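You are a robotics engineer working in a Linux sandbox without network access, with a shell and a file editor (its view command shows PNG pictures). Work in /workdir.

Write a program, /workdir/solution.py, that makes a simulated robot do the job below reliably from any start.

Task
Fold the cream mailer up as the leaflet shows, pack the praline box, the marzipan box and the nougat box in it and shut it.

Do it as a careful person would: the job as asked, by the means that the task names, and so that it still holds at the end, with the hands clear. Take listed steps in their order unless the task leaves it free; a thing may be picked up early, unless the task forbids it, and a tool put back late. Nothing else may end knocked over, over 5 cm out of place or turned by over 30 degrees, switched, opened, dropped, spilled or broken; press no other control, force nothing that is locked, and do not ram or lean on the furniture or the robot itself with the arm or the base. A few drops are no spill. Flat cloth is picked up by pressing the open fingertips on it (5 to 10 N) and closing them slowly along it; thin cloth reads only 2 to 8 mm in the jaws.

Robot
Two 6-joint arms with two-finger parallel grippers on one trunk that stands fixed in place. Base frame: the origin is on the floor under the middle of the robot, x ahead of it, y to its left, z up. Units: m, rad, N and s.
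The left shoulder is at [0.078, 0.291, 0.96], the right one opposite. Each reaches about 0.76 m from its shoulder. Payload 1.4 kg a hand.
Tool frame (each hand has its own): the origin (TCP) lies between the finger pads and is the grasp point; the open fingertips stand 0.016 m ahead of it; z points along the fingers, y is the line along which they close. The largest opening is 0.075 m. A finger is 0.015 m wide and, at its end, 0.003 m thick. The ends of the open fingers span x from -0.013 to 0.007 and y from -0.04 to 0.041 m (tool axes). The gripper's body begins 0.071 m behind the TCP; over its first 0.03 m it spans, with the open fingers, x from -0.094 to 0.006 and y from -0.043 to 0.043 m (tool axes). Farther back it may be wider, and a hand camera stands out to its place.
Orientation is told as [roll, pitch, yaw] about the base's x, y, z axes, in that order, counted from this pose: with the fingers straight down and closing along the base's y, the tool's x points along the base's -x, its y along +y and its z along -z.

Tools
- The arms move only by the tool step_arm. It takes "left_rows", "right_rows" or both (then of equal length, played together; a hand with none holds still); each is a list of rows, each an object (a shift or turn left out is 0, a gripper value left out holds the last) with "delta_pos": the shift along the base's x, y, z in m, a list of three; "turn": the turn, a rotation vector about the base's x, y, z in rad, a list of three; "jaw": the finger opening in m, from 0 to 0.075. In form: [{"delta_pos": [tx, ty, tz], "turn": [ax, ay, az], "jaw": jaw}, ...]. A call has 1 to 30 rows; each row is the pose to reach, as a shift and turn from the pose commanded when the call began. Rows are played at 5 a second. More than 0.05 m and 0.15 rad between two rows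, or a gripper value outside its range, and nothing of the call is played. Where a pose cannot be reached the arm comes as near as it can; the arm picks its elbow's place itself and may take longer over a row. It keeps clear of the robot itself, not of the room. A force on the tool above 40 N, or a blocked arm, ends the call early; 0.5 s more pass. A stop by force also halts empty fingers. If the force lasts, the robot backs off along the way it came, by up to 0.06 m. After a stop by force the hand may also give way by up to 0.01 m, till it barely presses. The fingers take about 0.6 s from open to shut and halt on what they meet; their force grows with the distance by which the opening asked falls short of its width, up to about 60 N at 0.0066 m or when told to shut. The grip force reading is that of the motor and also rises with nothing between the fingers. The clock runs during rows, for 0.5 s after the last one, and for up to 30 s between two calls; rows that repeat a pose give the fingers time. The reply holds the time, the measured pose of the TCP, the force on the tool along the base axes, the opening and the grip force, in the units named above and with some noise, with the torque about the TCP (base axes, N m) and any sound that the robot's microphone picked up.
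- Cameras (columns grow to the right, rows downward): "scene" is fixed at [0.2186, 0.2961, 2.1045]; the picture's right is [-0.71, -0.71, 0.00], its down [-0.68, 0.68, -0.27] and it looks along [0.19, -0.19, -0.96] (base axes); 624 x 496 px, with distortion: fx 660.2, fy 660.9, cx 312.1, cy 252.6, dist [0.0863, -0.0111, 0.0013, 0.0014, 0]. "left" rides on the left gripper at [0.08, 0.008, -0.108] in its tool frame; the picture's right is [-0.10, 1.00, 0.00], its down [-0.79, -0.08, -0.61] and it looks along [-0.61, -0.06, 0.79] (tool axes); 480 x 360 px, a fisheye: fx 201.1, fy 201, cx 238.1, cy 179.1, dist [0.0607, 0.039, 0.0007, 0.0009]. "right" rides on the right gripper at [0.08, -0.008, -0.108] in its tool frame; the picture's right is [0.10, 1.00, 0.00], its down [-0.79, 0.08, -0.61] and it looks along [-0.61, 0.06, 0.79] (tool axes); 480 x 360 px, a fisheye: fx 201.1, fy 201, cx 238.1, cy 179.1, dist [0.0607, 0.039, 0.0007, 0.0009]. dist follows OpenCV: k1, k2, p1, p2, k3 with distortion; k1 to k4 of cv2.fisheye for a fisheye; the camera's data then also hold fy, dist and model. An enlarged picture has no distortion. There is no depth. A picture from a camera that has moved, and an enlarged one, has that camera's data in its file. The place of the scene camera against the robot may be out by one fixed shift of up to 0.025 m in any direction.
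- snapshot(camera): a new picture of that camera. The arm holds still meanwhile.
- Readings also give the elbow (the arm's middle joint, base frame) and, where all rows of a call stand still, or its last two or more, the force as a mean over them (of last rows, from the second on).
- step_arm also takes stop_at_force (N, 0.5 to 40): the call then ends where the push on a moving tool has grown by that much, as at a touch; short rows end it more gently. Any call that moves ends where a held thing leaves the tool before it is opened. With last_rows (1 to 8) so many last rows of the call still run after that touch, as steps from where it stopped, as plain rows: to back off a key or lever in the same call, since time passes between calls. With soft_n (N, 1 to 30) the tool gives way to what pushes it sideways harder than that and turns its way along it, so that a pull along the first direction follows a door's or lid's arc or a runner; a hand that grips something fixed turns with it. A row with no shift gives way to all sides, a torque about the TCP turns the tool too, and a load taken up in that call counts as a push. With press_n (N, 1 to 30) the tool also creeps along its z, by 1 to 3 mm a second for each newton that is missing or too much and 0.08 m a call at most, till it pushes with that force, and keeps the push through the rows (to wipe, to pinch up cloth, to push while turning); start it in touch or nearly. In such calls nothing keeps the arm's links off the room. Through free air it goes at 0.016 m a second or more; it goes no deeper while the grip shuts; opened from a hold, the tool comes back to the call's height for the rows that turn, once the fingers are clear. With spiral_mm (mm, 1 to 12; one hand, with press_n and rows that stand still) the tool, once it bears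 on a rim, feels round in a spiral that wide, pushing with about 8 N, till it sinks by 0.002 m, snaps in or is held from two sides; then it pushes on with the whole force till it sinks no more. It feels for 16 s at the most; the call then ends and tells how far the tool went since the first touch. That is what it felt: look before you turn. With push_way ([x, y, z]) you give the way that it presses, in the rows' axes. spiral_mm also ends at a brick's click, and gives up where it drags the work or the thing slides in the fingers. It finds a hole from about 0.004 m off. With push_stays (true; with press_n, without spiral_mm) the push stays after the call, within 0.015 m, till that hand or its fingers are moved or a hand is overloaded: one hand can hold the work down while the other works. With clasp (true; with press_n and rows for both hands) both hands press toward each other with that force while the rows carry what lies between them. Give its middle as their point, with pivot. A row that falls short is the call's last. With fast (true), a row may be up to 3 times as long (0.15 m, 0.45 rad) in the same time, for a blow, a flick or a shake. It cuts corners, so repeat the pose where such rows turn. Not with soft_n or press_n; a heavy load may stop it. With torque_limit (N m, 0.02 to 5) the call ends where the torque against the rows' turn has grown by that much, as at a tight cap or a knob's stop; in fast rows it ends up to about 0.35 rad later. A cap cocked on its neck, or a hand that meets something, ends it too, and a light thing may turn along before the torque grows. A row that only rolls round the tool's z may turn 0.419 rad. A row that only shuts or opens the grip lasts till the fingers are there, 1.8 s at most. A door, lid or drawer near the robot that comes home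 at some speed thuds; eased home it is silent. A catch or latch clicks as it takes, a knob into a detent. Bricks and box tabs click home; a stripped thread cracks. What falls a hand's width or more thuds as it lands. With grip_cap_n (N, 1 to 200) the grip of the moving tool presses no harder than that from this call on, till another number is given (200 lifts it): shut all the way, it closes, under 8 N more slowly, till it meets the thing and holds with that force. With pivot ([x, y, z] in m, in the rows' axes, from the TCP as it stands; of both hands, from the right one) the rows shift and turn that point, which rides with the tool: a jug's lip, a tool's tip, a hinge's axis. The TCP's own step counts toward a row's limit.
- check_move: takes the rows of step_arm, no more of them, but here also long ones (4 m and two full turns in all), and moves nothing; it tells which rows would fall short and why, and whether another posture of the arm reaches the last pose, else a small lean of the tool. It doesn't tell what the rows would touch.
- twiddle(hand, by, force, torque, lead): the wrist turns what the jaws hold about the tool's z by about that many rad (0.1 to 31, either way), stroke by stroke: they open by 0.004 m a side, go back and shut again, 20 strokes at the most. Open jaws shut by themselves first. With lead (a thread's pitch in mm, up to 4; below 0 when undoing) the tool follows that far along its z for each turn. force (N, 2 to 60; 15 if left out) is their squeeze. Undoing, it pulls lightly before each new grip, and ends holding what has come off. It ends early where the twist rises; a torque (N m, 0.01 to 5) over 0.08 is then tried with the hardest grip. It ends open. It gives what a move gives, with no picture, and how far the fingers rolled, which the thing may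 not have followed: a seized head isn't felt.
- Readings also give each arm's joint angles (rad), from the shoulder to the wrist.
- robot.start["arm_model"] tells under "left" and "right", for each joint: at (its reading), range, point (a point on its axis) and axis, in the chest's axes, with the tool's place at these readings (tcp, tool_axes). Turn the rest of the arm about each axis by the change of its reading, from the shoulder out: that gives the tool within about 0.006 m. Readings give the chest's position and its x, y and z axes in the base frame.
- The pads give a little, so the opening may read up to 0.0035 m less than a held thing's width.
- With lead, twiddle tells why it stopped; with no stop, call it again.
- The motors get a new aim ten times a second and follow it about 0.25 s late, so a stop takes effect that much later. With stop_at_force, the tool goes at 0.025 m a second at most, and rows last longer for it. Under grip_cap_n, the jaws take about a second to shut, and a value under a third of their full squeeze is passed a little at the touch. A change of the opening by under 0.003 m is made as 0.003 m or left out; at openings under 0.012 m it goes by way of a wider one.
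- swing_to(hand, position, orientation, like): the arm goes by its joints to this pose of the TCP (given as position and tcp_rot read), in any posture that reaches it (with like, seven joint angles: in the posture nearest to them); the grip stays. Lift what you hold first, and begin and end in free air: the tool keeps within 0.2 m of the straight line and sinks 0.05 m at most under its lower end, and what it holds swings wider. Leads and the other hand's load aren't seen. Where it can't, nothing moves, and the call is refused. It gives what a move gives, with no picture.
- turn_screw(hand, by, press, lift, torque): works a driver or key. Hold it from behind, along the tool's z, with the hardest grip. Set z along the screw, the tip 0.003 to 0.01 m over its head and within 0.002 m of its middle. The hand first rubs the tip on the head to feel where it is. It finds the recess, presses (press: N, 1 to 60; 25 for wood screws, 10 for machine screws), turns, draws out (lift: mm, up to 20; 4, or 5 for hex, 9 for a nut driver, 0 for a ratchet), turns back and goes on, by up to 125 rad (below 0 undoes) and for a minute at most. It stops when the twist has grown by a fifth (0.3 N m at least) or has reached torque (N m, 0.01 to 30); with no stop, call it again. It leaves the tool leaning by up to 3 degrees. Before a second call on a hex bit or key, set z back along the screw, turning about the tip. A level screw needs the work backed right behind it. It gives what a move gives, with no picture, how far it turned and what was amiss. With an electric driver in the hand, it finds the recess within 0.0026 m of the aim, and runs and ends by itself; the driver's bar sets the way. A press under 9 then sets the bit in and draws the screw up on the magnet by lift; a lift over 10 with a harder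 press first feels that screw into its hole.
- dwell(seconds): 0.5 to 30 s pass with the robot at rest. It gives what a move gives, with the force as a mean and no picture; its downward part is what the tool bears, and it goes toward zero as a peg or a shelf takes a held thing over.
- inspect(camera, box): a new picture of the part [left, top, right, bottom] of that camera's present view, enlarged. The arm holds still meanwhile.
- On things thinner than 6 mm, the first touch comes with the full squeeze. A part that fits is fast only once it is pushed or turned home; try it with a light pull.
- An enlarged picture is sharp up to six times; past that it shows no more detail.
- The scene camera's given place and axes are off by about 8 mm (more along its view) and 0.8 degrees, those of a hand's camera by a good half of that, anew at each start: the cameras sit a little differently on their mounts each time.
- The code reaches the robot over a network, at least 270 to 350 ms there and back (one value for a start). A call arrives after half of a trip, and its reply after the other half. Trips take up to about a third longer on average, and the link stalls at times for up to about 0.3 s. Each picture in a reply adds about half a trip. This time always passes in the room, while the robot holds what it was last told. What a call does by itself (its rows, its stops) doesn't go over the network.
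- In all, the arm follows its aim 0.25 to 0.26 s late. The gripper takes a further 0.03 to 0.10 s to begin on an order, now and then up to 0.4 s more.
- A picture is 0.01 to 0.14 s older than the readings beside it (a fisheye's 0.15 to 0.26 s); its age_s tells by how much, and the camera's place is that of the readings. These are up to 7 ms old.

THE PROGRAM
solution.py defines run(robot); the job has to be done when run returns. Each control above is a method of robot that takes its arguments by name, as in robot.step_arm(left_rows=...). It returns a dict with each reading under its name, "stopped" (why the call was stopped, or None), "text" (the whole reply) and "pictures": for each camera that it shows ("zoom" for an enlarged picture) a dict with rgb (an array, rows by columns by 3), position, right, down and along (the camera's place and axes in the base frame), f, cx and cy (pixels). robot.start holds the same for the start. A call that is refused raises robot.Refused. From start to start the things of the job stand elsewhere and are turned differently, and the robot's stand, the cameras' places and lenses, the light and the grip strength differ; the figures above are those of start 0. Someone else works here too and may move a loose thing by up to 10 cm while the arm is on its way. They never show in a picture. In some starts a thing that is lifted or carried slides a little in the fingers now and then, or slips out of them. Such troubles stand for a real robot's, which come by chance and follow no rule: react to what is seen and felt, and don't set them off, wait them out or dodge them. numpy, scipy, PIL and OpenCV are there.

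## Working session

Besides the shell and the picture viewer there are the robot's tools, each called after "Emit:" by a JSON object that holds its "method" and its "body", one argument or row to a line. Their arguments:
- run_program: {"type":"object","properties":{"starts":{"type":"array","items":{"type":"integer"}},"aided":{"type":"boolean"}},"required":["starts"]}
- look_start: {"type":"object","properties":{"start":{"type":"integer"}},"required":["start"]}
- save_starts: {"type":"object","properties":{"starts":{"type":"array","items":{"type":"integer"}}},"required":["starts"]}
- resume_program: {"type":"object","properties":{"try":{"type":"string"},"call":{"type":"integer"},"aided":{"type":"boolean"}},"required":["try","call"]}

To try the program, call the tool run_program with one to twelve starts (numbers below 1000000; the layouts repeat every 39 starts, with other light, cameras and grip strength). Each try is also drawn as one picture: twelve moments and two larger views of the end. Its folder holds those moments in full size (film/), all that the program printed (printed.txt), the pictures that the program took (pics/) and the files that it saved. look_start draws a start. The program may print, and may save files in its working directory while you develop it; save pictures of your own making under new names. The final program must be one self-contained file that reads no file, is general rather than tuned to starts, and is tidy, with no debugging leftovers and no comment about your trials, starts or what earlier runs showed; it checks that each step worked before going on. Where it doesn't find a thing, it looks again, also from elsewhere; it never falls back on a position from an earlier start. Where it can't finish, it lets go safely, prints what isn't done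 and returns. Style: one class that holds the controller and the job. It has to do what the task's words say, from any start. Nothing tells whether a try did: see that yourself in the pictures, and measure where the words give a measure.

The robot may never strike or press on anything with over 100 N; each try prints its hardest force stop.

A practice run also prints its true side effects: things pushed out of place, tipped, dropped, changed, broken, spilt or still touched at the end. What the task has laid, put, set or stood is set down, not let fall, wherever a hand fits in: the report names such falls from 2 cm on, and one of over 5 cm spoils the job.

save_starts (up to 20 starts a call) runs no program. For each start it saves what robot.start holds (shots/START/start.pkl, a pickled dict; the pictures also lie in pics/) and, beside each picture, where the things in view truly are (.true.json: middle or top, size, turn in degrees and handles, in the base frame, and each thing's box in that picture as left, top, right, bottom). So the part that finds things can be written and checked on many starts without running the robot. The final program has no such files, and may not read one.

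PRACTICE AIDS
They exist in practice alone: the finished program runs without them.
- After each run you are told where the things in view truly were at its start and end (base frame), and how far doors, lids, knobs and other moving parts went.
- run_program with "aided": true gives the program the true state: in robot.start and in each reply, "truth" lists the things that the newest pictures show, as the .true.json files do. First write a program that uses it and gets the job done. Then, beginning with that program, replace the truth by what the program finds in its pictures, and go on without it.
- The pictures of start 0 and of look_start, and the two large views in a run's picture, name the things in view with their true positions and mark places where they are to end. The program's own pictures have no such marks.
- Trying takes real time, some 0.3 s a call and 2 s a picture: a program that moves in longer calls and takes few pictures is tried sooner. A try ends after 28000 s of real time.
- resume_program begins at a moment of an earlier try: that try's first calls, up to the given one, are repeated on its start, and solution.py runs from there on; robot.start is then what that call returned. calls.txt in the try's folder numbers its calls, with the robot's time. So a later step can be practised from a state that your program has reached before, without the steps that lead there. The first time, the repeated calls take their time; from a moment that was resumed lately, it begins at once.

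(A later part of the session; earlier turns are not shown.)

```bash
cd /workdir; sed -n '1288,1317p;1561,1945p' dev/job.py
```

```text
            wanted.append(SPRING[k] * np.radians(np.clip(bent, -YIELD, YIELD)) / 0.01)
        on_floor = np.block([[rots[0].T, np.zeros((3, 3))], [np.cross(rots[0].T, point - shifts[0]), rots[0].T]])
        spread = np.array([2, 2, 2, 0.25, 0.5, 0.15])
        rows = np.r_[rows, on_floor / spread[:, None], np.eye(6)[3:] / 0.4]
        return np.linalg.lstsq(rows, np.r_[wanted, 0, 0, -press / spread[2], np.zeros(6)])[0]

    @staticmethod
    def grasp(spot, into, side):
        """A pinch on the flat blank: the fingertips' spot and the tool's axes."""
        across = side * np.cross(UP, into)
        return np.array(spot), np.c_[across, np.cross(into, across), into]

    def pinches(self, name):
        """Ways to pinch a panel."""
        if name == "lid":
            for s, angle, v, side in product((1, -1), (0, 6, 12, 24, 36), (0.161, 0.169, 0.177), (1, -1)):
                yield self.grasp((s * 0.068, v, 0), (-s * cosd(angle), -sind(angle), 0), side)
            return
        _, hinge, axis, outline = PANELS[name]
        outline, mask = np.array(outline) / 1000, MASKS[NAMES.index(name)]
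        centre, out = (outline.min(0) + outline.max(0)) / 2, np.array([-axis[1], axis[0]])
        for angle in np.arange(-105, 106, 7.5):
            into = -turn(UP * np.radians(angle)) @ np.r_[out, 0]
            across = np.cross(UP, into)
            for share in (0, -0.14, 0.14, -0.28, 0.28):
                line = centre + across[:2] * share * np.ptp(outline @ across[:2]) - np.outer(np.arange(120) / 1000, into[:2])
                spot = line[np.argmin(covered(mask, line))] + 0.021 * into[:2]
                if covered(mask, spot + 0.008 * BALL[:, :2]).all() and (spot - np.array(hinge) / 1000) @ out > 0.018:
                    yield from (self.grasp(np.r_[spot, 0], into, side) for side in (1, -1))

    def leant(self, hand, point):
        """Fingers down, with the wrist leant toward the shoulder by as much as the distance asks."""
        way = point - self.chain[hand]["points"][0]
        lean = np.interp(np.hypot(*way[:2]), (0.4, 0.48, 0.62), (0, 8, 36))
        return turn(UP * np.arctan2(way[1], way[0])) @ turn(np.radians([0, -lean, 0])) @ DOWNWARD

    # ---- the back and front walls ----

    def by_flap(self, name, axes, far, height, jaw=28, force=(0, 0), aside=0.0, **more):
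        """An aim for the outer fingertip, so far out from a flat flap's crease and so high."""
        out, _, middle = outer_edge(name)
        return self.aim(middle + far * out + height * UP + aside * np.cross(UP, out), axes, jaw,
                        force[0] * out + force[1] * UP, at=(0, jaw / 2 * np.sign(axes[:, 1] @ out), 16),
                        scene=self.scene(more.get("folds", {})), touch={name: 70, "table": 12}, **more)

    def lift_by_edge(self, hand, name, axes, push):
        """Press one fingertip against a flat flap's cut edge and raise the flap by friction, in one stroke."""
        def at(angle, force=(0, 0), gap=0.0, rows=1):
            far = reach + gap
            return self.by_flap(name, axes, far * cosd(angle), far * sind(angle), force=force, rows=rows)

        reach = outer_edge(name)[1]
        self.move({hand: [self.by_flap(name, axes, reach + 7, 25), dict(at(0, (0, -3), 7), pace=5), at(0, (0, -3), 7, 2)]})
        aims = [at(0, (-push, -4), rows=rows) for rows in (5, 2)]
        for angle in np.linspace(4, LIFTED, 14):
            way, across = angle - 5, 1.5 + angle / 40
            aims.append(at(angle, (-push * cosd(way) - across * sind(way), across * cosd(way) - push * sind(way))))
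        self.move({hand: aims + [aims[-1], at(LIFTED - 6, gap=3, rows=4)]})
        self.peak(hand, name, {})
        self.set_folds(self.at_rest([{name: LIFTED - 6}]))
        self.move({hand: [self.by_flap(name, axes, reach + 8, 35)]}, 10)

    def push_over(self, name, axes, first, last, aside=0.0):
        """Aims that hook one finger under a slightly raised flap and carry its edge round the crease."""
        out, reach, _ = outer_edge(name)
        lean = np.degrees(np.arctan2(-axes[:, 2] @ out, -axes[2, 2]))

        def at(angle, gap, pushing):
            turned = min(angle + lean, 90)
            far, beside = reach - 13 * sind(turned), 13 * cosd(turned) + 1.5 * sind(turned)
            force = pushing * SPRING[NAMES.index(name)] * np.radians(min(angle - first + 5, YIELD)) / far * 1000
            return self.by_flap(name, axes, far * cosd(angle) + beside * sind(angle) + gap, 1.5 + far * sind(angle) - beside * cosd(angle),
                                32, (-force * sind(angle), force * cosd(angle)), aside, pace=7, folds={name: angle})

        rest = self.at_rest([{name: last}])[name]
        come = [self.by_flap(name, axes, reach * cosd(first) + 8, reach * sind(first) + 15, 32, aside=aside, folds={name: first}), at(first, 9, 0)]
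        work = [at(angle, -2 * cosd(min(angle + lean, 90)), 1) for angle in np.linspace(first, last, 2 + int((last - first) / 8))]
        leave = [at(angle, 0, 0.5 * (angle > rest + 11)) for angle in np.linspace(last, rest, 2 + int((last - rest) / 12))[1:]]
        leave += [at(rest, 10, 0), self.by_flap(name, axes, reach * cosd(rest) + 12, reach + 20, 32, aside=aside, folds={name: rest})]
        return come, work, leave

    def bodies(self, hand, aims, other=None):
        """The least spare room along these aims and the arm's points, or None where one cannot be taken."""
        spares, bodies = self.rehearse(hand, aims, other)
        return (min(spares), bodies) if len(spares) == len(aims) else None

    def wing_axes(self, aims_for, leans):
        """The right tool's axes, as upright as may be, with which one pad faces the flat wing's outer edge."""
        best = (-np.inf, None, None)
        for lean_u, lean_v, heading in product((10, 14, 18), leans, (0, 10, -10)):
            cost = (lean_u - 10) / 1.5 + abs(lean_v + 14) / 6 + abs(heading) / 3
            if 12 - cost > best[0]:
                axes = self.attitude(heading, lean_u, lean_v)
                found = self.bodies("right", aims_for(axes))
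                if found and found[0] - cost > best[0]:
                    best = (found[0] - cost, axes, found[1])
        if best[1] is None:
            raise Setback("the right hand cannot get at the wing")
        return best[1:]

    def plan_wing(self):
        name = "right wing"
        lift, first = self.wing_axes(lambda axes: [self.by_flap(name, axes, outer_edge(name)[1] + 9, 2), self.by_flap(name, axes, 36, 42)], (-14, -19, -6))
        push, second = self.wing_axes(lambda axes: sum(self.push_over(name, axes, 20, WING_UP), [])[::2], (-14, -20, -26, -32, -38, -6))
        hold = self.find_hold("left", first + second, [self.scene({name: 0}), self.scene({name: WING_UP})], [(-50, 181), (-35, 181), (-65, 181)])
        self.set_folds({name: 50})
        self.plan_back()
        return lift, push, hold

    def raise_wing(self):
        """Lift the right wing by its edge and push it up, so that there is something to take the blank by."""
        name, (lift, push, hold) = "right wing", self.arrange(self.plan_wing, self.flat_places, 0.014)
        print('wing',-100*lift[:,2],-100*push[:,2],'hold',self.local(hold['point']),np.degrees(np.arccos(-hold['axes'][2,2])))
        self.press("left", hold, 18)
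        for force in [*np.roll((8, 9, 10, 6, 7), self.tries["raising the wing"] - 1)[:4], None]:
            self.go_to("right", self.by_flap(name, lift, outer_edge(name)[1] + 7, 25))
            self.glance("right")
            if self.fold(name) > 13:
                break
            if force is None:
                raise Setback("the wing slips off the fingertip")
            self.lift_by_edge("right", name, lift, force)
        come, work, leave = self.push_over(name, push, self.fold(name), WING_UP)
        self.steer("right", come)
        self.move({"right": work + [dict(work[-1], rows=3)]}, trimmed=True)
        self.peak("right", name, {name: WING_UP})
        self.move({"right": leave})
        self.let_go("left")

    def plan_back(self):
        """The pinch on the right wing that leads the back wall farthest over, its course, and the left hand's hold."""
        name, ears = "right wing", [side + " back ear" for side in HANDS]
        stops = [{"back": back, "lid": lid, name: wing} | dict.fromkeys(ears, min(ear, self.fold(ears[0]), 0))
                 for back, lid, wing, ear in BACK_COURSE if back > self.fold("back") + 15]
        path = self.course(*stops, step=7)
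        scenes, found = [self.scene(folds) for folds in path], []
        for grasp in self.pinches(name):
            aims = [self.on_panel(name, grasp, scenes[0], OPEN, back) for back in (0, 0.022, 0.045)]
            spares, bodies = self.rehearse("right", aims + [self.on_panel(name, grasp, scene, 0.003) for scene in scenes])
            if len(spares) > 3 and path[len(spares) - 4]["back"] > 152:
                found.append((len(spares) - 3, min(spares[:-1]) + np.mean(spares), grasp, bodies))
        if not found:
            raise Setback("the right hand cannot lead the back wall over")
        count, _, grasp, bodies = max(found, key=lambda way: way[:2])
        return grasp, path[:count], self.find_hold("left", bodies, scenes[:count:3] + [scenes[count - 1]], FLOOR_SPOTS)

    def raise_back(self):
        """Lead the back wall far over by the wing, with the lid kept up, so that it springs back to upright."""
        grasp, path, hold = self.arrange(self.plan_back, self.flat_places)
        print('back', path[-1]['back'], grasp[0] * 1000, grasp[1][:, 2], self.local(hold['point']))
        self.press("left", hold, 12)
        self.pinch("right", "right wing", grasp)
        self.lead("right", path, 5, 1, lambda folds: np.interp(folds["back"], (126, 136), (0, 12)))
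        self.peak("right", "", path[-1])
        if self.pose("right")[0][2] - self.true_pose("right", self.last["right"]["q"])[0][2] > 0.005:
            self.lead("right", self.course({"back": self.fold("back")}), 5, 1, lambda folds: 18)
        self.reading = self.robot.dwell(seconds=28)
        self.peak("right", "", path[-1])
        self.relax("right")
        self.set_folds({side + " back ear": self.rests[side + " back ear"] for side in HANDS})
        self.let_go("left")
        self.park("left")
        if self.fold("front") < 20:
            return self.crease_front()
        self.release("right")

    def plan_crease(self, grasp):
        """Aims that swing the floor up by the wing about the front wall's crease, and the left hand's hold on that wall."""
        angles = np.linspace(0, 75, 11)
        aims = [self.on_panel("right wing", grasp, self.scene({"front": a}, tip=("front", a)), 0.003) for a in angles]
        bodies = self.rehearse("right", aims)[1]
        if len(bodies) < 10:
            raise Setback("the floor cannot be swung up")
        aims = aims[:len(bodies)]
        spots = [(u, v) for u in (-40, -65, -15) for v in (-72, -82)]
        return aims, angles[len(aims) - 1], self.find_hold("left", bodies, [aim["scene"] for aim in aims[::3] + aims[-1:]], spots)

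    def crease_front(self):
        """Hold the front wall down and swing the floor up by the wing, so that the wall stays a little raised."""
        def plan(start):
            tipped = [self.scene({"front": a}, tip=("front", a)) for a in (0, 35, 68)]
            grasp = self.held["right"][1] if self.held else self.plan_grip("right", "right wing", start, tipped, [])
            self.last["right"] = dict(q=self.joints_at("right", self.on_panel("right wing", grasp, tipped[0])), jaw=0.003)
            self.plan_crease(grasp)
            self.set_folds({"front": 31})
            self.plan_push()
            return grasp

        def plan_from_here():
            start = self.scene({})
            return self.suppose(self.places_near(0.42, 0.2, -92, 0.095), lambda: plan(start))

        place, grasp = plan_from_here() if self.held else self.arrange(plan_from_here, lambda: self.places_near(0.42, 0.2, -92, 0.095))
        if not self.held:
            self.pinch("right", "right wing", grasp)
        self.tow("right", place)
        self.look()
        aims, peak, hold = self.insist(self.plan_crease, self.held["right"][1])
        print('crease', place * [1000, 1000, 57.3], peak, self.local(hold['point']),-100*hold['axes'][:,2]@self.basis())
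        self.press("left", hold, 16)
        aims = [dict(aim, jaw=0.0, load=np.r_[aim["scene"][0][0][:, 2] * 3 * i / 10, 0, 0, 0]) for i, aim in enumerate(aims)]
        self.move({"right": aims + [dict(aims[-1], rows=10)]}, 12)
        self.peak("right", "front", {"front": peak})
        self.set_folds(self.at_rest([{"front": peak}]))
        self.move({"right": [dict(aim, load=np.zeros(6)) for aim in aims[:3:-1]]}, 15)
        self.move({"right": [dict(aims[0], load=np.zeros(6))],
                   "left": [dict(point=hold["point"] + step) for step in ((0, 0, 0.005), (-0.02, 0, 0.07))]}, 15)
        self.release("right")

    def plan_push(self):
        """The left hand's pinch on the front wall, the angle to which it pushes the wall up for that, and the right hand's hold."""
        found = []
        for slant, angle in product((-12, 0, 8, 16, 24), (62, 69, 76)):
            grasp = self.grasp((-0.03, -0.098, 0), (sind(slant), cosd(slant), 0), 1)
            aims = sum(self.push_aims(grasp, angle), [])[::2]
            clear = self.bodies("left", aims)
            if clear and (last := self.farthest("left", "front", grasp, angle)) > 108:
                found.append((clear[0] + (slant - angle) / 4 + min(last, 118) / 2, grasp, angle, aims, clear[1]))
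        for _, grasp, angle, aims, bodies in sorted(found, key=lambda way: -way[0])[:3]:
            try:
                spots = [(u, v) for u in (40, 52, 64) for v in (4, 16, -8)]
                return grasp, angle, self.find_hold("right", bodies, [aims[0]["scene"], aims[-1]["scene"]], spots)
            except Setback:
                continue
        raise Setback("the hands find no way to push the front wall over")

    def push_aims(self, grasp, angle):
        axes = self.basis().T @ self.on_panel("front", grasp, self.scene({"front": angle}))["axes"]
        return self.push_over("front", axes, self.fold("front"), angle, 1000 * grasp[0][0])[:2]

    def farthest(self, hand, name, grasp, first):
        """The angle up to which the hand can lead a panel by this pinch."""
        return first + 6 * len(self.rehearse(hand, (self.on_panel(name, grasp, self.scene({name: angle}), 0.003) for angle in range(first + 6, 150, 6)))[0])

    def push_front(self):
        """Push the front wall up between the fingers, pinch it and lead it over, so that it stays up."""
        grasp, angle, hold = self.arrange(self.plan_push, lambda: self.places_near(0.42, 0.2, -92))
        print('front',grasp[1][:,2],angle,self.farthest("left", "front", grasp, angle),'hold',self.local(hold['point']),-100*hold['axes'][:,2]@self.basis())
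        self.press("right", hold, 20)
        self.go_to("left", self.push_aims(grasp, angle)[0][0])
        self.glance("left")
        come, work = self.push_aims(grasp, angle)
        self.steer("left", come)
        self.move({"left": work, "right": [dict(hold, load=np.r_[-20 * UP - aim["load"][:3], 0, 0, 0]) for aim in work]}, trimmed=True)
        self.peak("left", "front", work[-1]["folds"])
        self.held["left"], scene = ("front", grasp), self.scene({})
        self.rests.update(self.at_rest([work[-1]["folds"]]))
        self.move({"left": [self.on_panel("front", grasp, scene, jaw, load=work[-1]["load"], rows=5, ease=jaw > 0) for jaw in (0.008, 0.0)]}, trimmed=True)
        self.check_pinch("left")
        self.lead("left", self.course({"front": angle}), 5)
        self.let_go("right")
        self.park("right")
        self.lead("left", self.course({"front": self.farthest("left", "front", grasp, angle)}), 5, 2)
        self.peak("left", "front", {})
        self.relax("left")
        self.release("left")

    # ---- the ears and the sides ----

    def thread(self, hand, station, keys, ways):
        """The tool's axes by angle, clear of everything and changing little; station gives the aims for an angle and axes."""
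        costs, axes = np.array([way[0] for way in ways]), np.array([way[1] for way in ways])
        apart = np.arccos(np.clip((np.einsum("aij,bij->ab", axes, axes) - 1) / 2, -1, 1))
        apart = np.where(apart < 0.62, 5 * apart + 8 * apart ** 2, np.inf)
        tolls, near, other = np.full((len(keys), len(ways)), np.inf), np.ones(len(ways), bool), self.obstacle(OTHER[hand])
        for toll, key in zip(tolls, keys):
            for k in np.flatnonzero(near):
                aims = station(key, axes[k])
                if clear := self.bodies(hand, aims, other):
                    toll[k] = costs[k] + (ROOMY - clear[0]) ** 2 / ROOMY + aims[0]["cost"]
            near = (apart[toll < np.inf] < np.inf).any(0)

        @cache
        def blocked(i, first, second):
            turning = Slerp(keys[i:i + 2], Rotation.from_matrix(axes[[first, second]]))
            return not self.bodies(hand, [station(angle, turning(angle).as_matrix())[0] for angle in np.linspace(*keys[i:i + 2], 7)[1:-1]], other)

        links = np.array([apart] * (len(keys) - 1))
        for _ in range(300):
            total, before = tolls[0], []
            for link, toll in zip(links, tolls[1:]):
                sums = total[:, None] + link
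                total, before = sums.min(0) + toll, [sums.argmin(0)] + before
            if total.min() == np.inf:
                break
            picks = [total.argmin()]
            for best in before:
                picks.insert(0, best[picks[0]])
            faults = [link for link in zip(range(len(links)), picks, picks[1:]) if blocked(*link)]
            if not faults:
                return Slerp(keys, Rotation.from_matrix(axes[picks]))
            links[tuple(np.transpose(faults))] = np.inf
        raise Setback(f"the {hand} hand finds no way round")

    def touching(self, name, spot, axes, scene, gap=0.0, force=0.0, back=0.0, **more):
        """An aim that sets the shut fingertips against this spot of a panel's outer face; it costs if their flanks touch first."""
        rot, shift, axes = scene[0][NAMES.index(name)], scene[1][NAMES.index(name)], self.basis() @ axes
        depth = (HAND - TIP) @ axes.T @ rot[:, 2]
        tip, flank = depth[HAND[:, 2] > 0.015].max(), depth[HAND[:, 2] > 0.004].max()
        return dict(point=rot @ np.r_[np.array(spot) / 1000, -HALF_CARD - gap / 1000 - tip] + shift - back * axes[:, 2], axes=axes, at=TIP,
                    jaw=0.0, load=np.r_[force * rot[:, 2], 0, 0, 0], scene=scene, cost=2000 * (flank - tip),
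                    touch={part: 24 for part in NAMES if name in (part, PANELS[part][0])}, **more)

    def swayed(self, name, angle):
        """The creases' angles while a flap is pushed round: a back wall that nothing holds goes along with its ear."""
        if "back ear" not in name or "back" in self.latched:
            return {name: angle}
        back = self.fold("back")
        return {name: angle, "back": back + (np.interp(angle, (70, 130), (90, min(back, 77))) - back) * min(1, abs(angle - self.fold(name)) / 20)}

    def plan_swing(self, hand, name, last):
        """The tool's axes, by the flap's angle, for pushing it round its crease with the shut fingertips."""
        first, spot = self.fold(name), self.push_spot(hand, name)
        scene = cache(lambda angle, back=None: self.scene(self.swayed(name, angle) | ({"back": back} if back else {})))
        ways = [(np.hypot(lean_u, lean_v) / 30, self.attitude(heading, SIGN[hand] * lean_u, lean_v))
                for heading in range(-120, 121, 30) for lean_u in (0, 15, 28, 40, 52, 66) for lean_v in (-54, -38, -24, -12, 0, 12)]

        def station(angle, axes):
            if angle == first:
                return [dict(self.touching(*spot, axes, scene(angle), 19, back=back), touch={}) for back in (0, 0.02, 0.045)]
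            aim = self.touching(*spot, axes, scene(angle))
            return [aim] + [dict(aim, scene=scene(angle, back)) for back in (SWAY,) if "back" in self.swayed(name, angle) and name != "back" and angle < 75]

        return self.thread(hand, station, np.linspace(first, last, 2 + int((last - first) / 24)), ways)

    def push_spot(self, hand, name):
        """The panel, and the spot on it, by which this hand pushes a crease round. The back wall goes along with a flat wing."""
        panel = hand + " wing" if name == "back" and self.fold(hand + " wing") < 25 else name
        u, v = PUSH_SPOTS[panel.removeprefix(hand + " ")]
        return panel, np.array([SIGN[hand] * u, v])

    def swing_aims(self, hand, name, turning, last):
        first, spot, rest = self.fold(name), self.push_spot(hand, name), self.at_rest([{name: last}])[name]
        push = SPRING[NAMES.index(name)] * np.radians(YIELD) / ((spot[1] - PANELS[name][1]) @ outer_edge(name)[0][:2] / 1000)
        hold = self.holding(OTHER[hand], self.scene({}), 6)

        def at(angle, gap=0.0, share=0.0, back=0.0, sway=last):
            axes, folds = turning(np.clip(angle, *turning.times[[0, -1]])).as_matrix(), self.swayed(name, sway) | {name: angle}
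            aim = self.touching(*spot, axes, self.scene(folds), gap, share * push, back, folds=folds, pace=9)
            force, outward = aim["load"][:3], aim["scene"][0][NAMES.index(name)] @ outer_edge(name)[0]
            return dict(aim, firm=outward if share else None, partner=dict(hold, load=hold["load"] - np.r_[force, np.cross(aim["point"] - hold["point"], force)]))

        work = [at(angle, 0, min(1, (angle - first) / YIELD), sway=angle) for angle in np.linspace(first, last, 2 + int((last - first) / 11))]
        leave = [at(last + (rest - last) * part, 0, 1 - part) for part in np.linspace(0.2, 1, 5)] + [at(rest, 8), at(rest, 8, back=0.05)]
        return [at(first, 19, back=0.045, sway=first), at(first, 19, sway=first)], work, leave

    def swing_flap(self, hand, name, last):
        turning = self.insist(self.plan_swing, hand, name, last)
        print('swing',name,*[g(-100*r[:,2]) for r in turning(turning.times).as_matrix()])
        self.go_to(hand, self.swing_aims(hand, name, turning, last)[0][0])
        self.glance(hand)
        come, work, leave = self.swing_aims(hand, name, turning, last)
        self.steer(hand, come)
        self.steer(hand, work, chunk=4, trimmed=True)
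        self.peak(hand, name, work[-1]['folds'])
        self.move({hand: leave, OTHER[hand]: [aim["partner"] for aim in leave]})
        self.check_pinch(OTHER[hand])

    def roll_aims(self, side, along, lean_v, under):
        """Aims that get under a flat side's end, roll it up over the ears with one finger and clamp it with both.

        A side that has sprung open is taken between the fingers from the first."""
        s, names = SIGN[side], [side + part for part in SIDE]
        ears = {side + " front ear": 90, side + " back ear": 90}
        touch = dict.fromkeys(names + list(ears), 70) | {"floor": 9, "table": 9}

        def axes(lean):
            return turn(np.radians([0, s * lean, 0])) @ self.attitude(0, 0, lean_v)

        tipped = self.scene(ears, tip=(OTHER[side] + " outer", TIPPED))
        come = [self.aim((s * u, along, under + up), axes(55), 0, scene=tipped, touch=touch, pace=10) for u, up in ((250, 22), (232, 2), (199, 0))]
        work, stations, first = [], np.array(SIDE_ROLL), np.array([self.fold(name) for name in names])
        curled, (outer, _, inner) = first[1:].sum() > 80, map(NAMES.index, names)
        for part in np.linspace(0, 8, 33):
            angles = np.maximum([np.interp(part, range(9), column) for column in stations.T[:3]], np.minimum(first, stations[-1, :3]))
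            behind, folds = (90 - angles[0]) * curled, dict(zip(names, angles))
            far, lean = (np.interp(angles.sum() + behind, stations[:, :3].sum(1), column) for column in stations.T[3:])
            rots, shifts = scene = self.scene(folds | ears)
            tip, lean = rots[inner] @ (s * (0.1581 + far / 1000), along / 1000, -0.003) + shifts[inner], lean * (1 + 0.7 * curled)
            jaw = (1000 * (tip - shifts[outer]) @ rots[outer][:, 2] + (3 if curled else 9.7)) / cosd(lean)
            jaw = jaw if part >= 4 or curled else np.interp(part, (1, 4), (0, 60))
            push = np.interp(part, (2, 3), (0.8, 1.8)) * rots[outer if behind else inner][:, 2] @ self.basis()
            work.append(self.aim(self.local(tip), axes(lean + behind), jaw, push, at=(0, -s * np.sign(axes(0)[0, 1]) * jaw / 2, 16),
                                 scene=scene, touch=touch, folds=folds, pace=7))
        if first.sum() > 45:
            start = dict(work[0], load=np.zeros(6))
            away = np.zeros(3) if curled else -unit(work[0]["load"][:3])
            come = [dict(start, point=start["point"] + gap * away - back * start["axes"][:, 2], jaw=min(0.075, start["jaw"] + 0.018 * curled))
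                    for gap, back in ((0.018, 0.045), (0.018, 0), (0.004, 0))]
        shut = dict(zip(names, (90, 71, 109)))
        more = dict(scene=self.scene(shut | ears), touch=touch, folds=shut)
        clamp = [self.aim((s * 85, along, 13), axes(0), 0, rows=6, ease=True, **more),
                 self.aim((s * 85, along, 11), axes(0), 0, (0, 0, -6), rows=8, **more),
                 self.aim((s * 85, along, 6), axes(0), 0, (0, 0, -20), rows=8, **more),
                 self.aim((s * 82, along, 7), axes(0), 28, rows=7, ease=True, **more),
                 self.aim((s * 82, along - 25, 85), axes(0), 28, pace=14, **more)]
        return come, work, clamp

    def plan_roll(self, hand, other=None):
        best = (-np.inf, None, None)
        for along, lean_v, under in product((-5, -15, 5), (-15, -8, -22, -29), (20, 28, 36)):
            cost = abs(lean_v + 15) / 7 + abs(along + 10) / 8 + (under - 20) / 3
            if ROOMY - cost > best[0]:
                come, work, clamp = self.roll_aims(hand, along, lean_v, under)
                found = self.bodies(hand, come + work[::4] + clamp[-2:], other)
                if found and found[0] - cost > best[0]:
                    best = (found[0] - cost, (along, lean_v, under), found[1])
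        if best[1] is None:
            raise Setback(f"the {hand} hand cannot roll its side up")
        return best[1:]

    def roll_side(self, hand):
        """See that the back wall is upright, tip the mailer to get under the side, and roll that up over the ears."""
        other, self.clicks = OTHER[hand], 0
        if "back" not in self.latched and self.fold("back") < 86:
```

```bash
cd /workdir; sed -n '1945,2325p' dev/job.py
```

```text
        if "back" not in self.latched and self.fold("back") < 86:
            self.swing_flap(hand, "back", PAST_UPRIGHT)
            self.set_folds({"back": 86, hand + " wing": max(6, self.fold(hand + " wing"))})
            self.look()
        way = self.insist(self.plan_roll, hand, self.obstacle(other))[0]
        come, work, clamp = self.roll_aims(hand, *way)
        print('roll',way)
        self.steer(other, [self.holding(other, come[0]["scene"], 8 * (sum(self.fold(hand + part) for part in SIDE) > 45), rows=5)], tries=1)
        self.go_to(hand, come[0])
        self.steer(hand, come[:2])
        self.move({hand: come[2:]}, trimmed=True)
        self.peak(hand, "", {})
        self.move({other: [self.holding(other, self.scene({}), 8, rows=5)], hand: [dict(work[0], rows=5)]})
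        self.check_pinch(other)
        self.move({hand: work[1:]})
        self.peak(hand, "", work[-1]["folds"])
        self.move({hand: clamp[:2]})
        self.peak(hand, "", {})
        self.move({hand: clamp[2:3] * 2}, cap=DRAG_GRIP)
        self.peak(hand, "", {})
        self.move({hand: clamp[3:]}, cap=DRAG_GRIP)

    def find_top(self, hand, u, v, scenes, bodies, inset=0.0):
        """The aim for both fingertips on the top of this hand's side wall, clear of the other arm's way."""
        s, other, best = SIGN[hand], cKDTree(np.concatenate(bodies + [self.obstacle(OTHER[hand]).data])), (-np.inf, None)
        for heading, lean_u, lean_v in product((90, -90, 60, -60, 0), (0, 10, 20, 30), (0, -10, -20)):
            spot = (s * (u - inset * abs(sind(heading)) * min(lean_u / 15, 1)), v, 67)
            aim = self.aim(spot, self.attitude(heading, s * lean_u, lean_v), 24 * (abs(heading) == 90 and lean_v == 0),
                           scene=scenes[0], touch={hand + part: 16 for part in SIDE + EARS + (" wing",)} | {"lid": 8})
            found = self.bodies(hand, [dict(aim, scene=scene) for scene in scenes] + [dict(aim, point=aim["point"] + 0.04 * UP)], other)
            if found and found[0] + 4 * abs(sind(heading)) - np.hypot(lean_u, lean_v) / 4 > best[0]:
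                best = (found[0] + 4 * abs(sind(heading)) - np.hypot(lean_u, lean_v) / 4, aim)
        if best[1] is None:
            raise Setback(f"the {hand} hand cannot press on its side wall")
        return best[1]

    def press_top(self, hand, aim, force):
        self.go_to(hand, dict(aim, point=aim["point"] + 0.04 * UP))
        self.steer(hand, [dict(aim, point=aim["point"] + 0.009 * UP)])
        aim = dict(aim, load=np.r_[-force * UP, 0, 0, 0])
        self.move({hand: [dict(aim, rows=10), dict(aim, rows=3)]}, trimmed=True)
        self.peak(hand, "", {})

    def plan_side(self, hand, start):
        """The other hand's pinch on the front wall, as that stands at the start, with which this one can fold its side."""
        other = OTHER[hand]
        self.set_folds({"front": 88})
        scenes = [self.scene({}), self.scene({}, tip=(other + " outer", TIPPED))]
        grasp = self.plan_grip(other, "front", start, scenes, self.plan_roll(hand)[1])
        self.last[other] = dict(q=self.joints_at(other, self.on_panel("front", grasp, scenes[0])), jaw=0.003)
        for ear in self.loose_ears(hand):
            self.plan_swing(hand, ear, EAR_PEAK)
            self.set_folds({ear: 88})
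        if "back" not in self.latched:
            self.set_folds({"back": min(self.fold("back"), 77)})
            self.plan_swing(hand, "back", PAST_UPRIGHT)
        return grasp

    def loose_ears(self, side):
        return [side + ear for ear in EARS if self.fold(side + ear) < 72 and self.fold(side + " outer") < 25]

    def joints_at(self, hand, aim):
        return self.reach(hand, aim["point"] - aim["axes"] @ aim["at"], aim["axes"], self.chain[hand]["rest"])

    def take_front(self, side):
        """Hold the front wall upright with the other hand, at a place where this side can be folded."""
        def plan():
            start = self.scene({})
            return self.suppose([*self.places_near(0.395, 0.11, -90), self.state[PLACE].copy()], lambda: self.plan_side(side, start))

        hand, (place, grasp) = OTHER[side], self.arrange(plan, lambda: self.places_near(0.41, 0.14, -90))
        print('side', place * [1000, 1000, 57.3], grasp[0] * 1000, grasp[1][:, 2])
        self.pinch(hand, "front", grasp)
        if self.apart(place, self.state[PLACE]) > 0.008:
            self.lead(hand, self.course({"front": 88}), 1)
            self.tow(hand, place)
        self.lead(hand, self.course({"front": 88}), 8)

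    def rolled(self, side):
        return self.fold(side + " outer") > 78 and sum(self.fold(side + part) for part in SIDE) > 250

    def press_side(self, hand):
        """Press on the rolled side wall, here and there, till both its tabs have clicked home."""
        names, tries = [hand + part for part in SIDE], self.tries[f"pressing the {hand} side home"]
        if self.clicks < 2 and tries < MOST_TRIES:
            self.press_top(hand, self.insist(self.find_top, hand, *TOP_SPOTS[tries - 1], [self.scene({})], [], 4.5), 19)
            self.let_go(hand)
            self.set_folds(dict.fromkeys(names, 90))
            return
        self.latch(dict.fromkeys(names + [hand + ear for ear in EARS], 90) | {"front": 88.5, "back": 88.5})
        self.release(OTHER[hand])

    def latch(self, folds):
        """Note creases that cannot move any more."""
        self.set_folds(folds)
        self.rests.update(folds)
        self.latched.update(folds)
        for k in FOLD.start + np.array([NAMES.index(name) for name in folds]):
            self.cov[k] = self.cov[:, k] = 0
            self.cov[k, k] = 1e-5

    # ---- the lid ----

    def loose_flaps(self, hand):
        """Those of the lid's flaps that are this hand's to fold and that would not yet go into the box."""
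        return [name for name in ["tuck"] * (hand == "left") + [hand + " wing"] if self.fold(name) < FLAPS[name][0]]

    def plan_flaps(self, hand):
        """The panel by which the other hand keeps the lid, its pinch and the lid's angle, and how this hand swings its flaps."""
        other, start, flaps = OTHER[hand], self.scene({}), self.loose_flaps(hand)
        panels = ["lid"] * (self.fold(other + " wing") < 25) + [name for name in ("tuck", other + " wing") if self.fold(name) > 55 and name not in flaps]

        def plan(held, lid):
            self.set_folds({"lid": lid})
            scenes = [(name, self.scene({name: angle})) for name in flaps for angle in (0, 90, FLAPS[name][1])]
            away = [self.touching(*self.push_spot(hand, name), self.attitude(0, SIGN[hand] * 50, -20), scene) for name, scene in scenes]
            grasp = self.plan_grip(other, held, start, [scene for _, scene in scenes], [aim["point"] + (HAND - TIP) @ aim["axes"].T for aim in away])
            self.last[other] = dict(q=self.joints_at(other, self.on_panel(held, grasp, self.scene({}))), jaw=0.003)
            for name in flaps:
                self.plan_swing(hand, name, FLAPS[name][1])
                self.set_folds({name: 88})
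            return held, grasp, lid

        for held, lid in product(panels, (-18, -8, 4) if "tuck" in flaps else (min(self.fold("lid"), 0), -20)):
            try:
                return self.suppose([self.state[PLACE].copy()], lambda: plan(held, lid))[1]
            except Setback:
                continue
        raise Setback(f"the {hand} hand cannot fold the lid's flaps")

    def fold_flaps(self, hand):
        other, (held, grasp, lid) = OTHER[hand], self.arrange(lambda: self.plan_flaps(hand), self.box_places)
        print('flaps', held, lid, grasp[0] * 1000, grasp[1][:, 2])
        self.pinch(other, held, grasp)
        self.lead(other, self.course({"lid": lid}), 4)
        for name in self.loose_flaps(hand):
            self.swing_flap(hand, name, FLAPS[name][1])
        self.park(hand)
        self.relax(other)
        self.release(other)

    def box_places(self):
        return self.places_near(0.38, 0.09, -90)

    def shut_aims(self, u, heading, lean_u):
        """Aims that straddle the lid's corner, draw it forward, squeeze the tuck in, lower it behind the front wall and press."""
        first, rest, k = self.fold("lid"), self.fold("tuck"), NAMES.index("lid")

        def at(lid, tuck, lean, jaw=None, push=2.0, gap=0.0, up=0.0, **more):
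            folds = {"lid": lid, "tuck": tuck}
            scene, axes = self.scene(folds), self.attitude(heading, lean_u, -lean)
            jaw = jaw or 2 * HOOK * cosd(tuck / 2) + 3 * sind(tuck / 2)
            tip = self.local(scene[0][k] @ (u / 1000, 0.2212 - HOOK / 1000, -HALF_CARD) + scene[1][k]) + (0, gap, up)
            return self.aim(tip, axes, jaw, push * scene[0][k][:, 2] @ self.basis(), at=(0, np.sign(axes[1, 1]) * jaw / 2, 16),
                            scene=scene, touch={"lid": 60, "tuck": 60}, folds=folds, pace=7, **more)

        gap = 7 + HOOK * sind(max(0, -first))
        come = [at(first, rest, 0, 75, 0, gap, up) for up in (70, 0)]
        draw = [at(lid, rest, 0, 75, 2 * min(1, (lid - first) / YIELD)) for lid in np.linspace(max(first, 0), 46, 7)]
        squeeze = [at(46, tuck, tuck / 2 - 44, rows=2) for tuck in np.linspace(rest, 122, 6)]
        lower = [at(lid, 122, lid - 29, push=3) for lid in (51, 56, 61, 66)]
        press = [at(lid, tuck, lean, jaw, 3, rows=3) for lid, tuck, lean, jaw in (
            (67, 106, 26, 42), (69, 102, 12, 62), (75, 97, 0, 72), (82, 93, 0, 72), (90, 90, 0, 72))]
        return come, draw, squeeze, lower, press

    def plan_shut(self):
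        found = []
        for hand, u, heading, lean_u in product(HANDS, (10, 30, 45), (90, -90), (0, 8, 16)):
            way = (SIGN[hand] * u, heading, SIGN[hand] * lean_u)
            aims = sum(self.shut_aims(*way), [])[::2]
            clear = self.bodies(hand, aims)
            if clear:
                found.append((clear[0] - u / 15 - lean_u / 3, hand, way, clear[1], [aim["scene"] for aim in aims[::2]]))
        for _, hand, way, bodies, scenes in sorted(found, key=lambda way: -way[0]):
            try:
                return hand, way, self.find_top(OTHER[hand], 88, 0, scenes, bodies)
            except Setback:
                continue
        raise Setback("the hands find no way to shut the lid")

    def shut(self):
        """Draw the lid forward, squeeze its tuck in behind the front wall and press it down."""
        hand, way, hold = self.arrange(self.plan_shut, self.box_places)
        print('shut', hand, way)
        tuck = self.fold("tuck")
        self.press_top(OTHER[hand], hold, 9)
        self.go_to(hand, self.shut_aims(*way)[0][0])
        self.glance(hand)
        come, draw, squeeze, lower, press = self.shut_aims(*way)
        self.steer(hand, come)
        self.steer(hand, draw, trimmed=True, within=3)
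        self.peak(hand, "", draw[-1]["folds"])
        self.move({hand: squeeze + [dict(squeeze[-1], rows=4)]}, trimmed=True, cap=12)
        self.peak(hand, "", squeeze[-1]["folds"])
        self.let_go(OTHER[hand])
        self.steer(hand, lower, 4, trimmed=True, tries=1, within=4, cap=12)
        self.peak(hand, "", lower[-1]["folds"])
        self.move({hand: press + [dict(press[-1], load=np.r_[-12 * UP, 0, 0, 0], rows=8)]}, trimmed=True)
        self.peak(hand, "", {})
        self.let_go(hand)
        self.set_folds({"tuck": tuck})

    # ---- packing ----

    def pick_aims(self, name, way):
        """Aims that bring the open fingers down on both long sides of a treat box."""
        (centre, yaw, half), (twist, pitch, roll, shift) = self.blocks[name], way
        frame = turn(UP * (yaw + np.radians(twist)))
        axes = frame @ self.attitude(0, roll, -pitch)
        point = centre + frame @ (0, shift / 1000, 0.009 - half[2])
        jaw, scene = 2 * half[0] * abs(cosd(twist)) + 0.03 * abs(sind(twist)) + 0.019, self.scene({})
        return [dict(point=point + 0.7 * back * (UP - 0.5 * axes[:, 2]), axes=axes, at=TIP, jaw=min(jaw, 0.075), scene=scene,
                     touch={name: 50, "board": 14}) for back in (0.085, 0.03, 0)]

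    def place_aims(self, name, way, lean):
        """Aims that set a carried treat box down on the mailer's floor, and that take the fingers out again."""
        width, axes, scene = 2000 * TREATS[name][0], self.attitude(0, lean, -way[1]), self.scene({})
        spot, touch = np.array([SLOT[name], 4.0 + way[3], 11.5 + width / 2 * abs(sind(lean))]), {"floor": 14}
        way_in = [self.aim(spot + (height * sind(lean) / 2, -0.08 * height, height), axes, width, scene=scene, touch=touch) for height in (95, 55, 20, 0)]
        return way_in, [dict(aim, jaw=width / 1000 + 0.005) for aim in way_in[::-1]]

    def plan_pick(self, name):
        """The right hand's grip for a treat box, as square to it as the arm's reach allows."""
        ways = sorted(product((0, 180), (0, 12, -12, 24, -24, 36, -36), (27, 20, 34, 41), (0, 8, -8, 16, -16, 24, -24), (0, 12)),
                      key=lambda way: abs(way[1]) / 8 + abs(way[2] - 27) / 7 + abs(way[3]) / 5 + way[4] / 6)
        for flip, twist, pitch, roll, shift in ways:
            way = (flip + twist, pitch, roll, shift)
            if (pitch < 40 or shift) and self.bodies("right", self.pick_aims(name, way)[::-1]):
                return way
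        raise Setback(f"the hand cannot take the {name}")

    def plan_place(self, name, way):
        leans = {lean: self.bodies("right", self.place_aims(name, way, lean)[1]) for lean in range(-18, 19, 3)}
        leans = {lean: min(found[0], 5) - abs(lean) / 4 for lean, found in leans.items() if found}
        if not leans:
            raise Setback(f"the hand cannot set the {name} down in the mailer")
        return max(leans, key=leans.get)

    def pack(self, name):
        """Take a treat box by its long sides, set it down in the mailer and see that it lies there."""
        self.arrange(lambda: self.plan_place(name, self.plan_pick(name)), self.box_places)
        self.park("left")
        if self.tries[f"packing the {name}"] > 1 and self.look_inside(name):
            return
        self.find_treat(name)
        way, before = self.insist(self.plan_pick, name), self.blocks[name]
        lean = self.insist(self.plan_place, name, way)
        print(name, way, lean)
        self.go_to("right", self.pick_aims(name, way)[0])
        if not self.spot_treat(self.snap("right"), name) or self.apart(*(np.r_[box[0][:2], 2 * box[1]] for box in (before, self.blocks[name]))) > 0.04:
            raise Setback(f"the {name} is not where it was")
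        self.carry(name, way, lean)
        self.look_inside(name)

    def look_inside(self, name):
        """Look into the mailer for this treat's colour, and note it as packed if it is there."""
        spots = np.array(list(product(range(-76, 77, 2), range(-50, 51, 2), [18])))
        for ahead in (0, 12):
            if not self.get_to("right", self.vantage("right", self.world(np.array([0, 45, 0])), 0.19, ahead, 0)):
                continue
            self.locate([view := self.snap("right")])
            (rots, shifts), k = self.frames(), NAMES.index("lid")
            card = self.tints_at(view, np.array(list(product(np.linspace(-0.06, 0.06, 9), np.linspace(0.13, 0.2, 8), [0]))) @ rots[k].T + shifts[k])
            tints = self.tints_at(view, np.array([self.world(spot) for spot in spots])) - (np.median(card, 0) if len(card) else 0)
            nearest = np.linalg.norm((tints[:, None] - list(TINTS.values())) * (3, 1), axis=2).argmin(1)
            print('   inside', len(card), len(tints) * 4, {key[:3]: 4 * int(np.sum(nearest == i)) for i, key in enumerate(TINTS)})
            if 4 * np.sum(nearest == list(TINTS).index(name)) > 600:
                self.packed.add(name)
                self.blocks.pop(name, None)
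                return True
        return False

    def tints_at(self, view, points):
        """Green and blue against red, on a log scale, at those of the points that the picture shows."""
        pixels = project(view, points)
        shown = (self.pixel_values(view["free"], pixels) > 0) & (self.crossings(*self.frames(), view["place"], points).min(0) > 0.99)
        shade = np.log(sample(view["smooth"], pixels[None])[0] + 12)[shown]
        return shade[:, 1:] - shade[:, :1]

    def carry(self, name, way, lean):
        over, near, on = self.pick_aims(name, way)
        self.steer("right", [near, on], 1, within=1.5)
        self.carried, (centre, yaw, half) = name, self.blocks[name]
        self.move({"right": [dict(on, jaw=0.0, rows=9)]}, trimmed=True)
        self.peak("right", "", {})
        try:
            del self.blocks[name]
            self.move({"right": [dict(near, jaw=0.0), dict(over, jaw=0.0)]}, 12)
            self.check_grip(name)
            self.go_to("right", dict(self.place_aims(name, way, lean)[0][0], jaw=0.0))
            self.check_grip(name)
            self.glance("right")
            way_in, way_out = self.place_aims(name, way, lean)
            self.steer("right", [dict(aim, jaw=0.0) for aim in way_in[:3]], 1, within=1.5)
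            self.move({"right": [dict(way_in[3], jaw=0.0)]}, 8, True)
            self.peak("right", "", {})
            self.check_grip(name)
            self.carried, centre, yaw = None, np.r_[way_in[3]["point"][:2], TABLE + 2 * HALF_CARD + half[2]], self.state[PLACE][2]
            self.move({"right": [dict(way_out[0], rows=4)] + way_out[1:]}, 10, True)
        finally:
            if self.carried and self.gripping("right"):
                self.go_to("right", dict(over, jaw=0.0))
                self.steer("right", [dict(near, jaw=0.0), dict(on, jaw=0.0)], 1, tries=0)
                self.move({"right": [dict(on, rows=5), near, over]}, 10, True)
            elif self.carried:
                centre = np.r_[centre[:2], TABLE + half[2]]
            self.carried, self.blocks[name] = None, (centre, yaw, half)

    def check_grip(self, name):
        if abs(self.reading["right_width"] - 2 * TREATS[name][0]) > 0.012:
            raise Setback(f"the {name} is not in the hand")

    # ---- the job ----

    def height_of(self, name):
        """How high a flap's outer edge is above the table, in mm."""
        (rots, shifts), k, (out, reach, middle) = self.frames(), NAMES.index(name), outer_edge(name)
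        return self.local(rots[k] @ (middle + reach * out) / 1000 + shifts[k])[2]

    def next_step(self):
        """What is to be done next, by how the mailer was seen to be: its name, its method and what that is given."""
        sides = [side for side in HANDS[::-1] if side + " outer" not in self.latched]
        self.stood = max(self.stood, self.fold("back"))
        if len(sides) == 2 and self.stood < 76:
            if self.height_of("right wing") < 34:
                return "raising the wing", self.raise_wing
            return "raising the back wall", self.raise_back
        if len(sides) == 2 and self.fold("front") < 44:
            return ("creasing the front wall", self.crease_front) if self.fold("front") < 18 else ("raising the front wall", self.push_front)
        for side in sides:
            if OTHER[side] not in self.held:
                return f"holding the front wall for the {side} side", self.take_front, side
            for ear in self.loose_ears(side):
                return f"turning the {ear} in", self.swing_flap, side, ear, EAR_PEAK
            if self.rolled(side):
                return f"pressing the {side} side home", self.press_side, side
            return f"rolling the {side} side up", self.roll_side, side
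        for name in TREATS:
            if name not in self.packed:
                return f"packing the {name}", self.pack, name
        if self.fold("lid") > 83:
            return None
        for hand in HANDS:
            if self.loose_flaps(hand):
                return f"folding the {self.loose_flaps(hand)[0]}", self.fold_flaps, hand
        return "shutting the lid", self.shut

    def let_go_of_all(self):
        """Draw both hands back along their fingers and up; one that pinches the card opens and goes first."""
        for hand in sorted(HANDS, key=lambda hand: hand not in self.held):
            place, axes = self.true_pose(hand, self.last[hand]["q"])
            tip, jaw = place + axes @ TIP, OPEN if hand in self.held else max(self.last[hand]["jaw"], self.reading[hand + "_width"] + 0.01 * self.gripping(hand))
            self.set_folds(self.sprung())
            self.held.pop(hand, None)
            back, aside = -0.045 * axes[:, 2], np.array([0, -0.05 * SIGN[hand], 0])
            for step in [0 * back, back, back + 0.06 * UP, back + 0.09 * UP + aside] * bool(tip[2] < TABLE + 0.17):
                try:
                    self.move({hand: [dict(point=tip + step, axes=axes, jaw=min(jaw, 0.075), rows=4)]}, 12)
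                except Setback:
                    continue

    def work(self):
        """Take step after step, each checked by a look at what has come of it. Gives what is left undone, if anything."""
        while True:
            doing = "looking at the mailer"
            try:
                self.look()
                if not (step := self.next_step()):
                    return None
                doing, method, *given = step
                self.tries[doing] += 1
                if self.tries[doing] > MOST_TRIES:
                    return doing
                self.note(doing)
                method(*given)
            except Setback as setback:
                print(f"Setback in {doing}: {setback}.")
                self.let_go_of_all()
                self.tries["setbacks"] += 1
                if self.tries["setbacks"] > 4 * MOST_TRIES:
                    return doing
```

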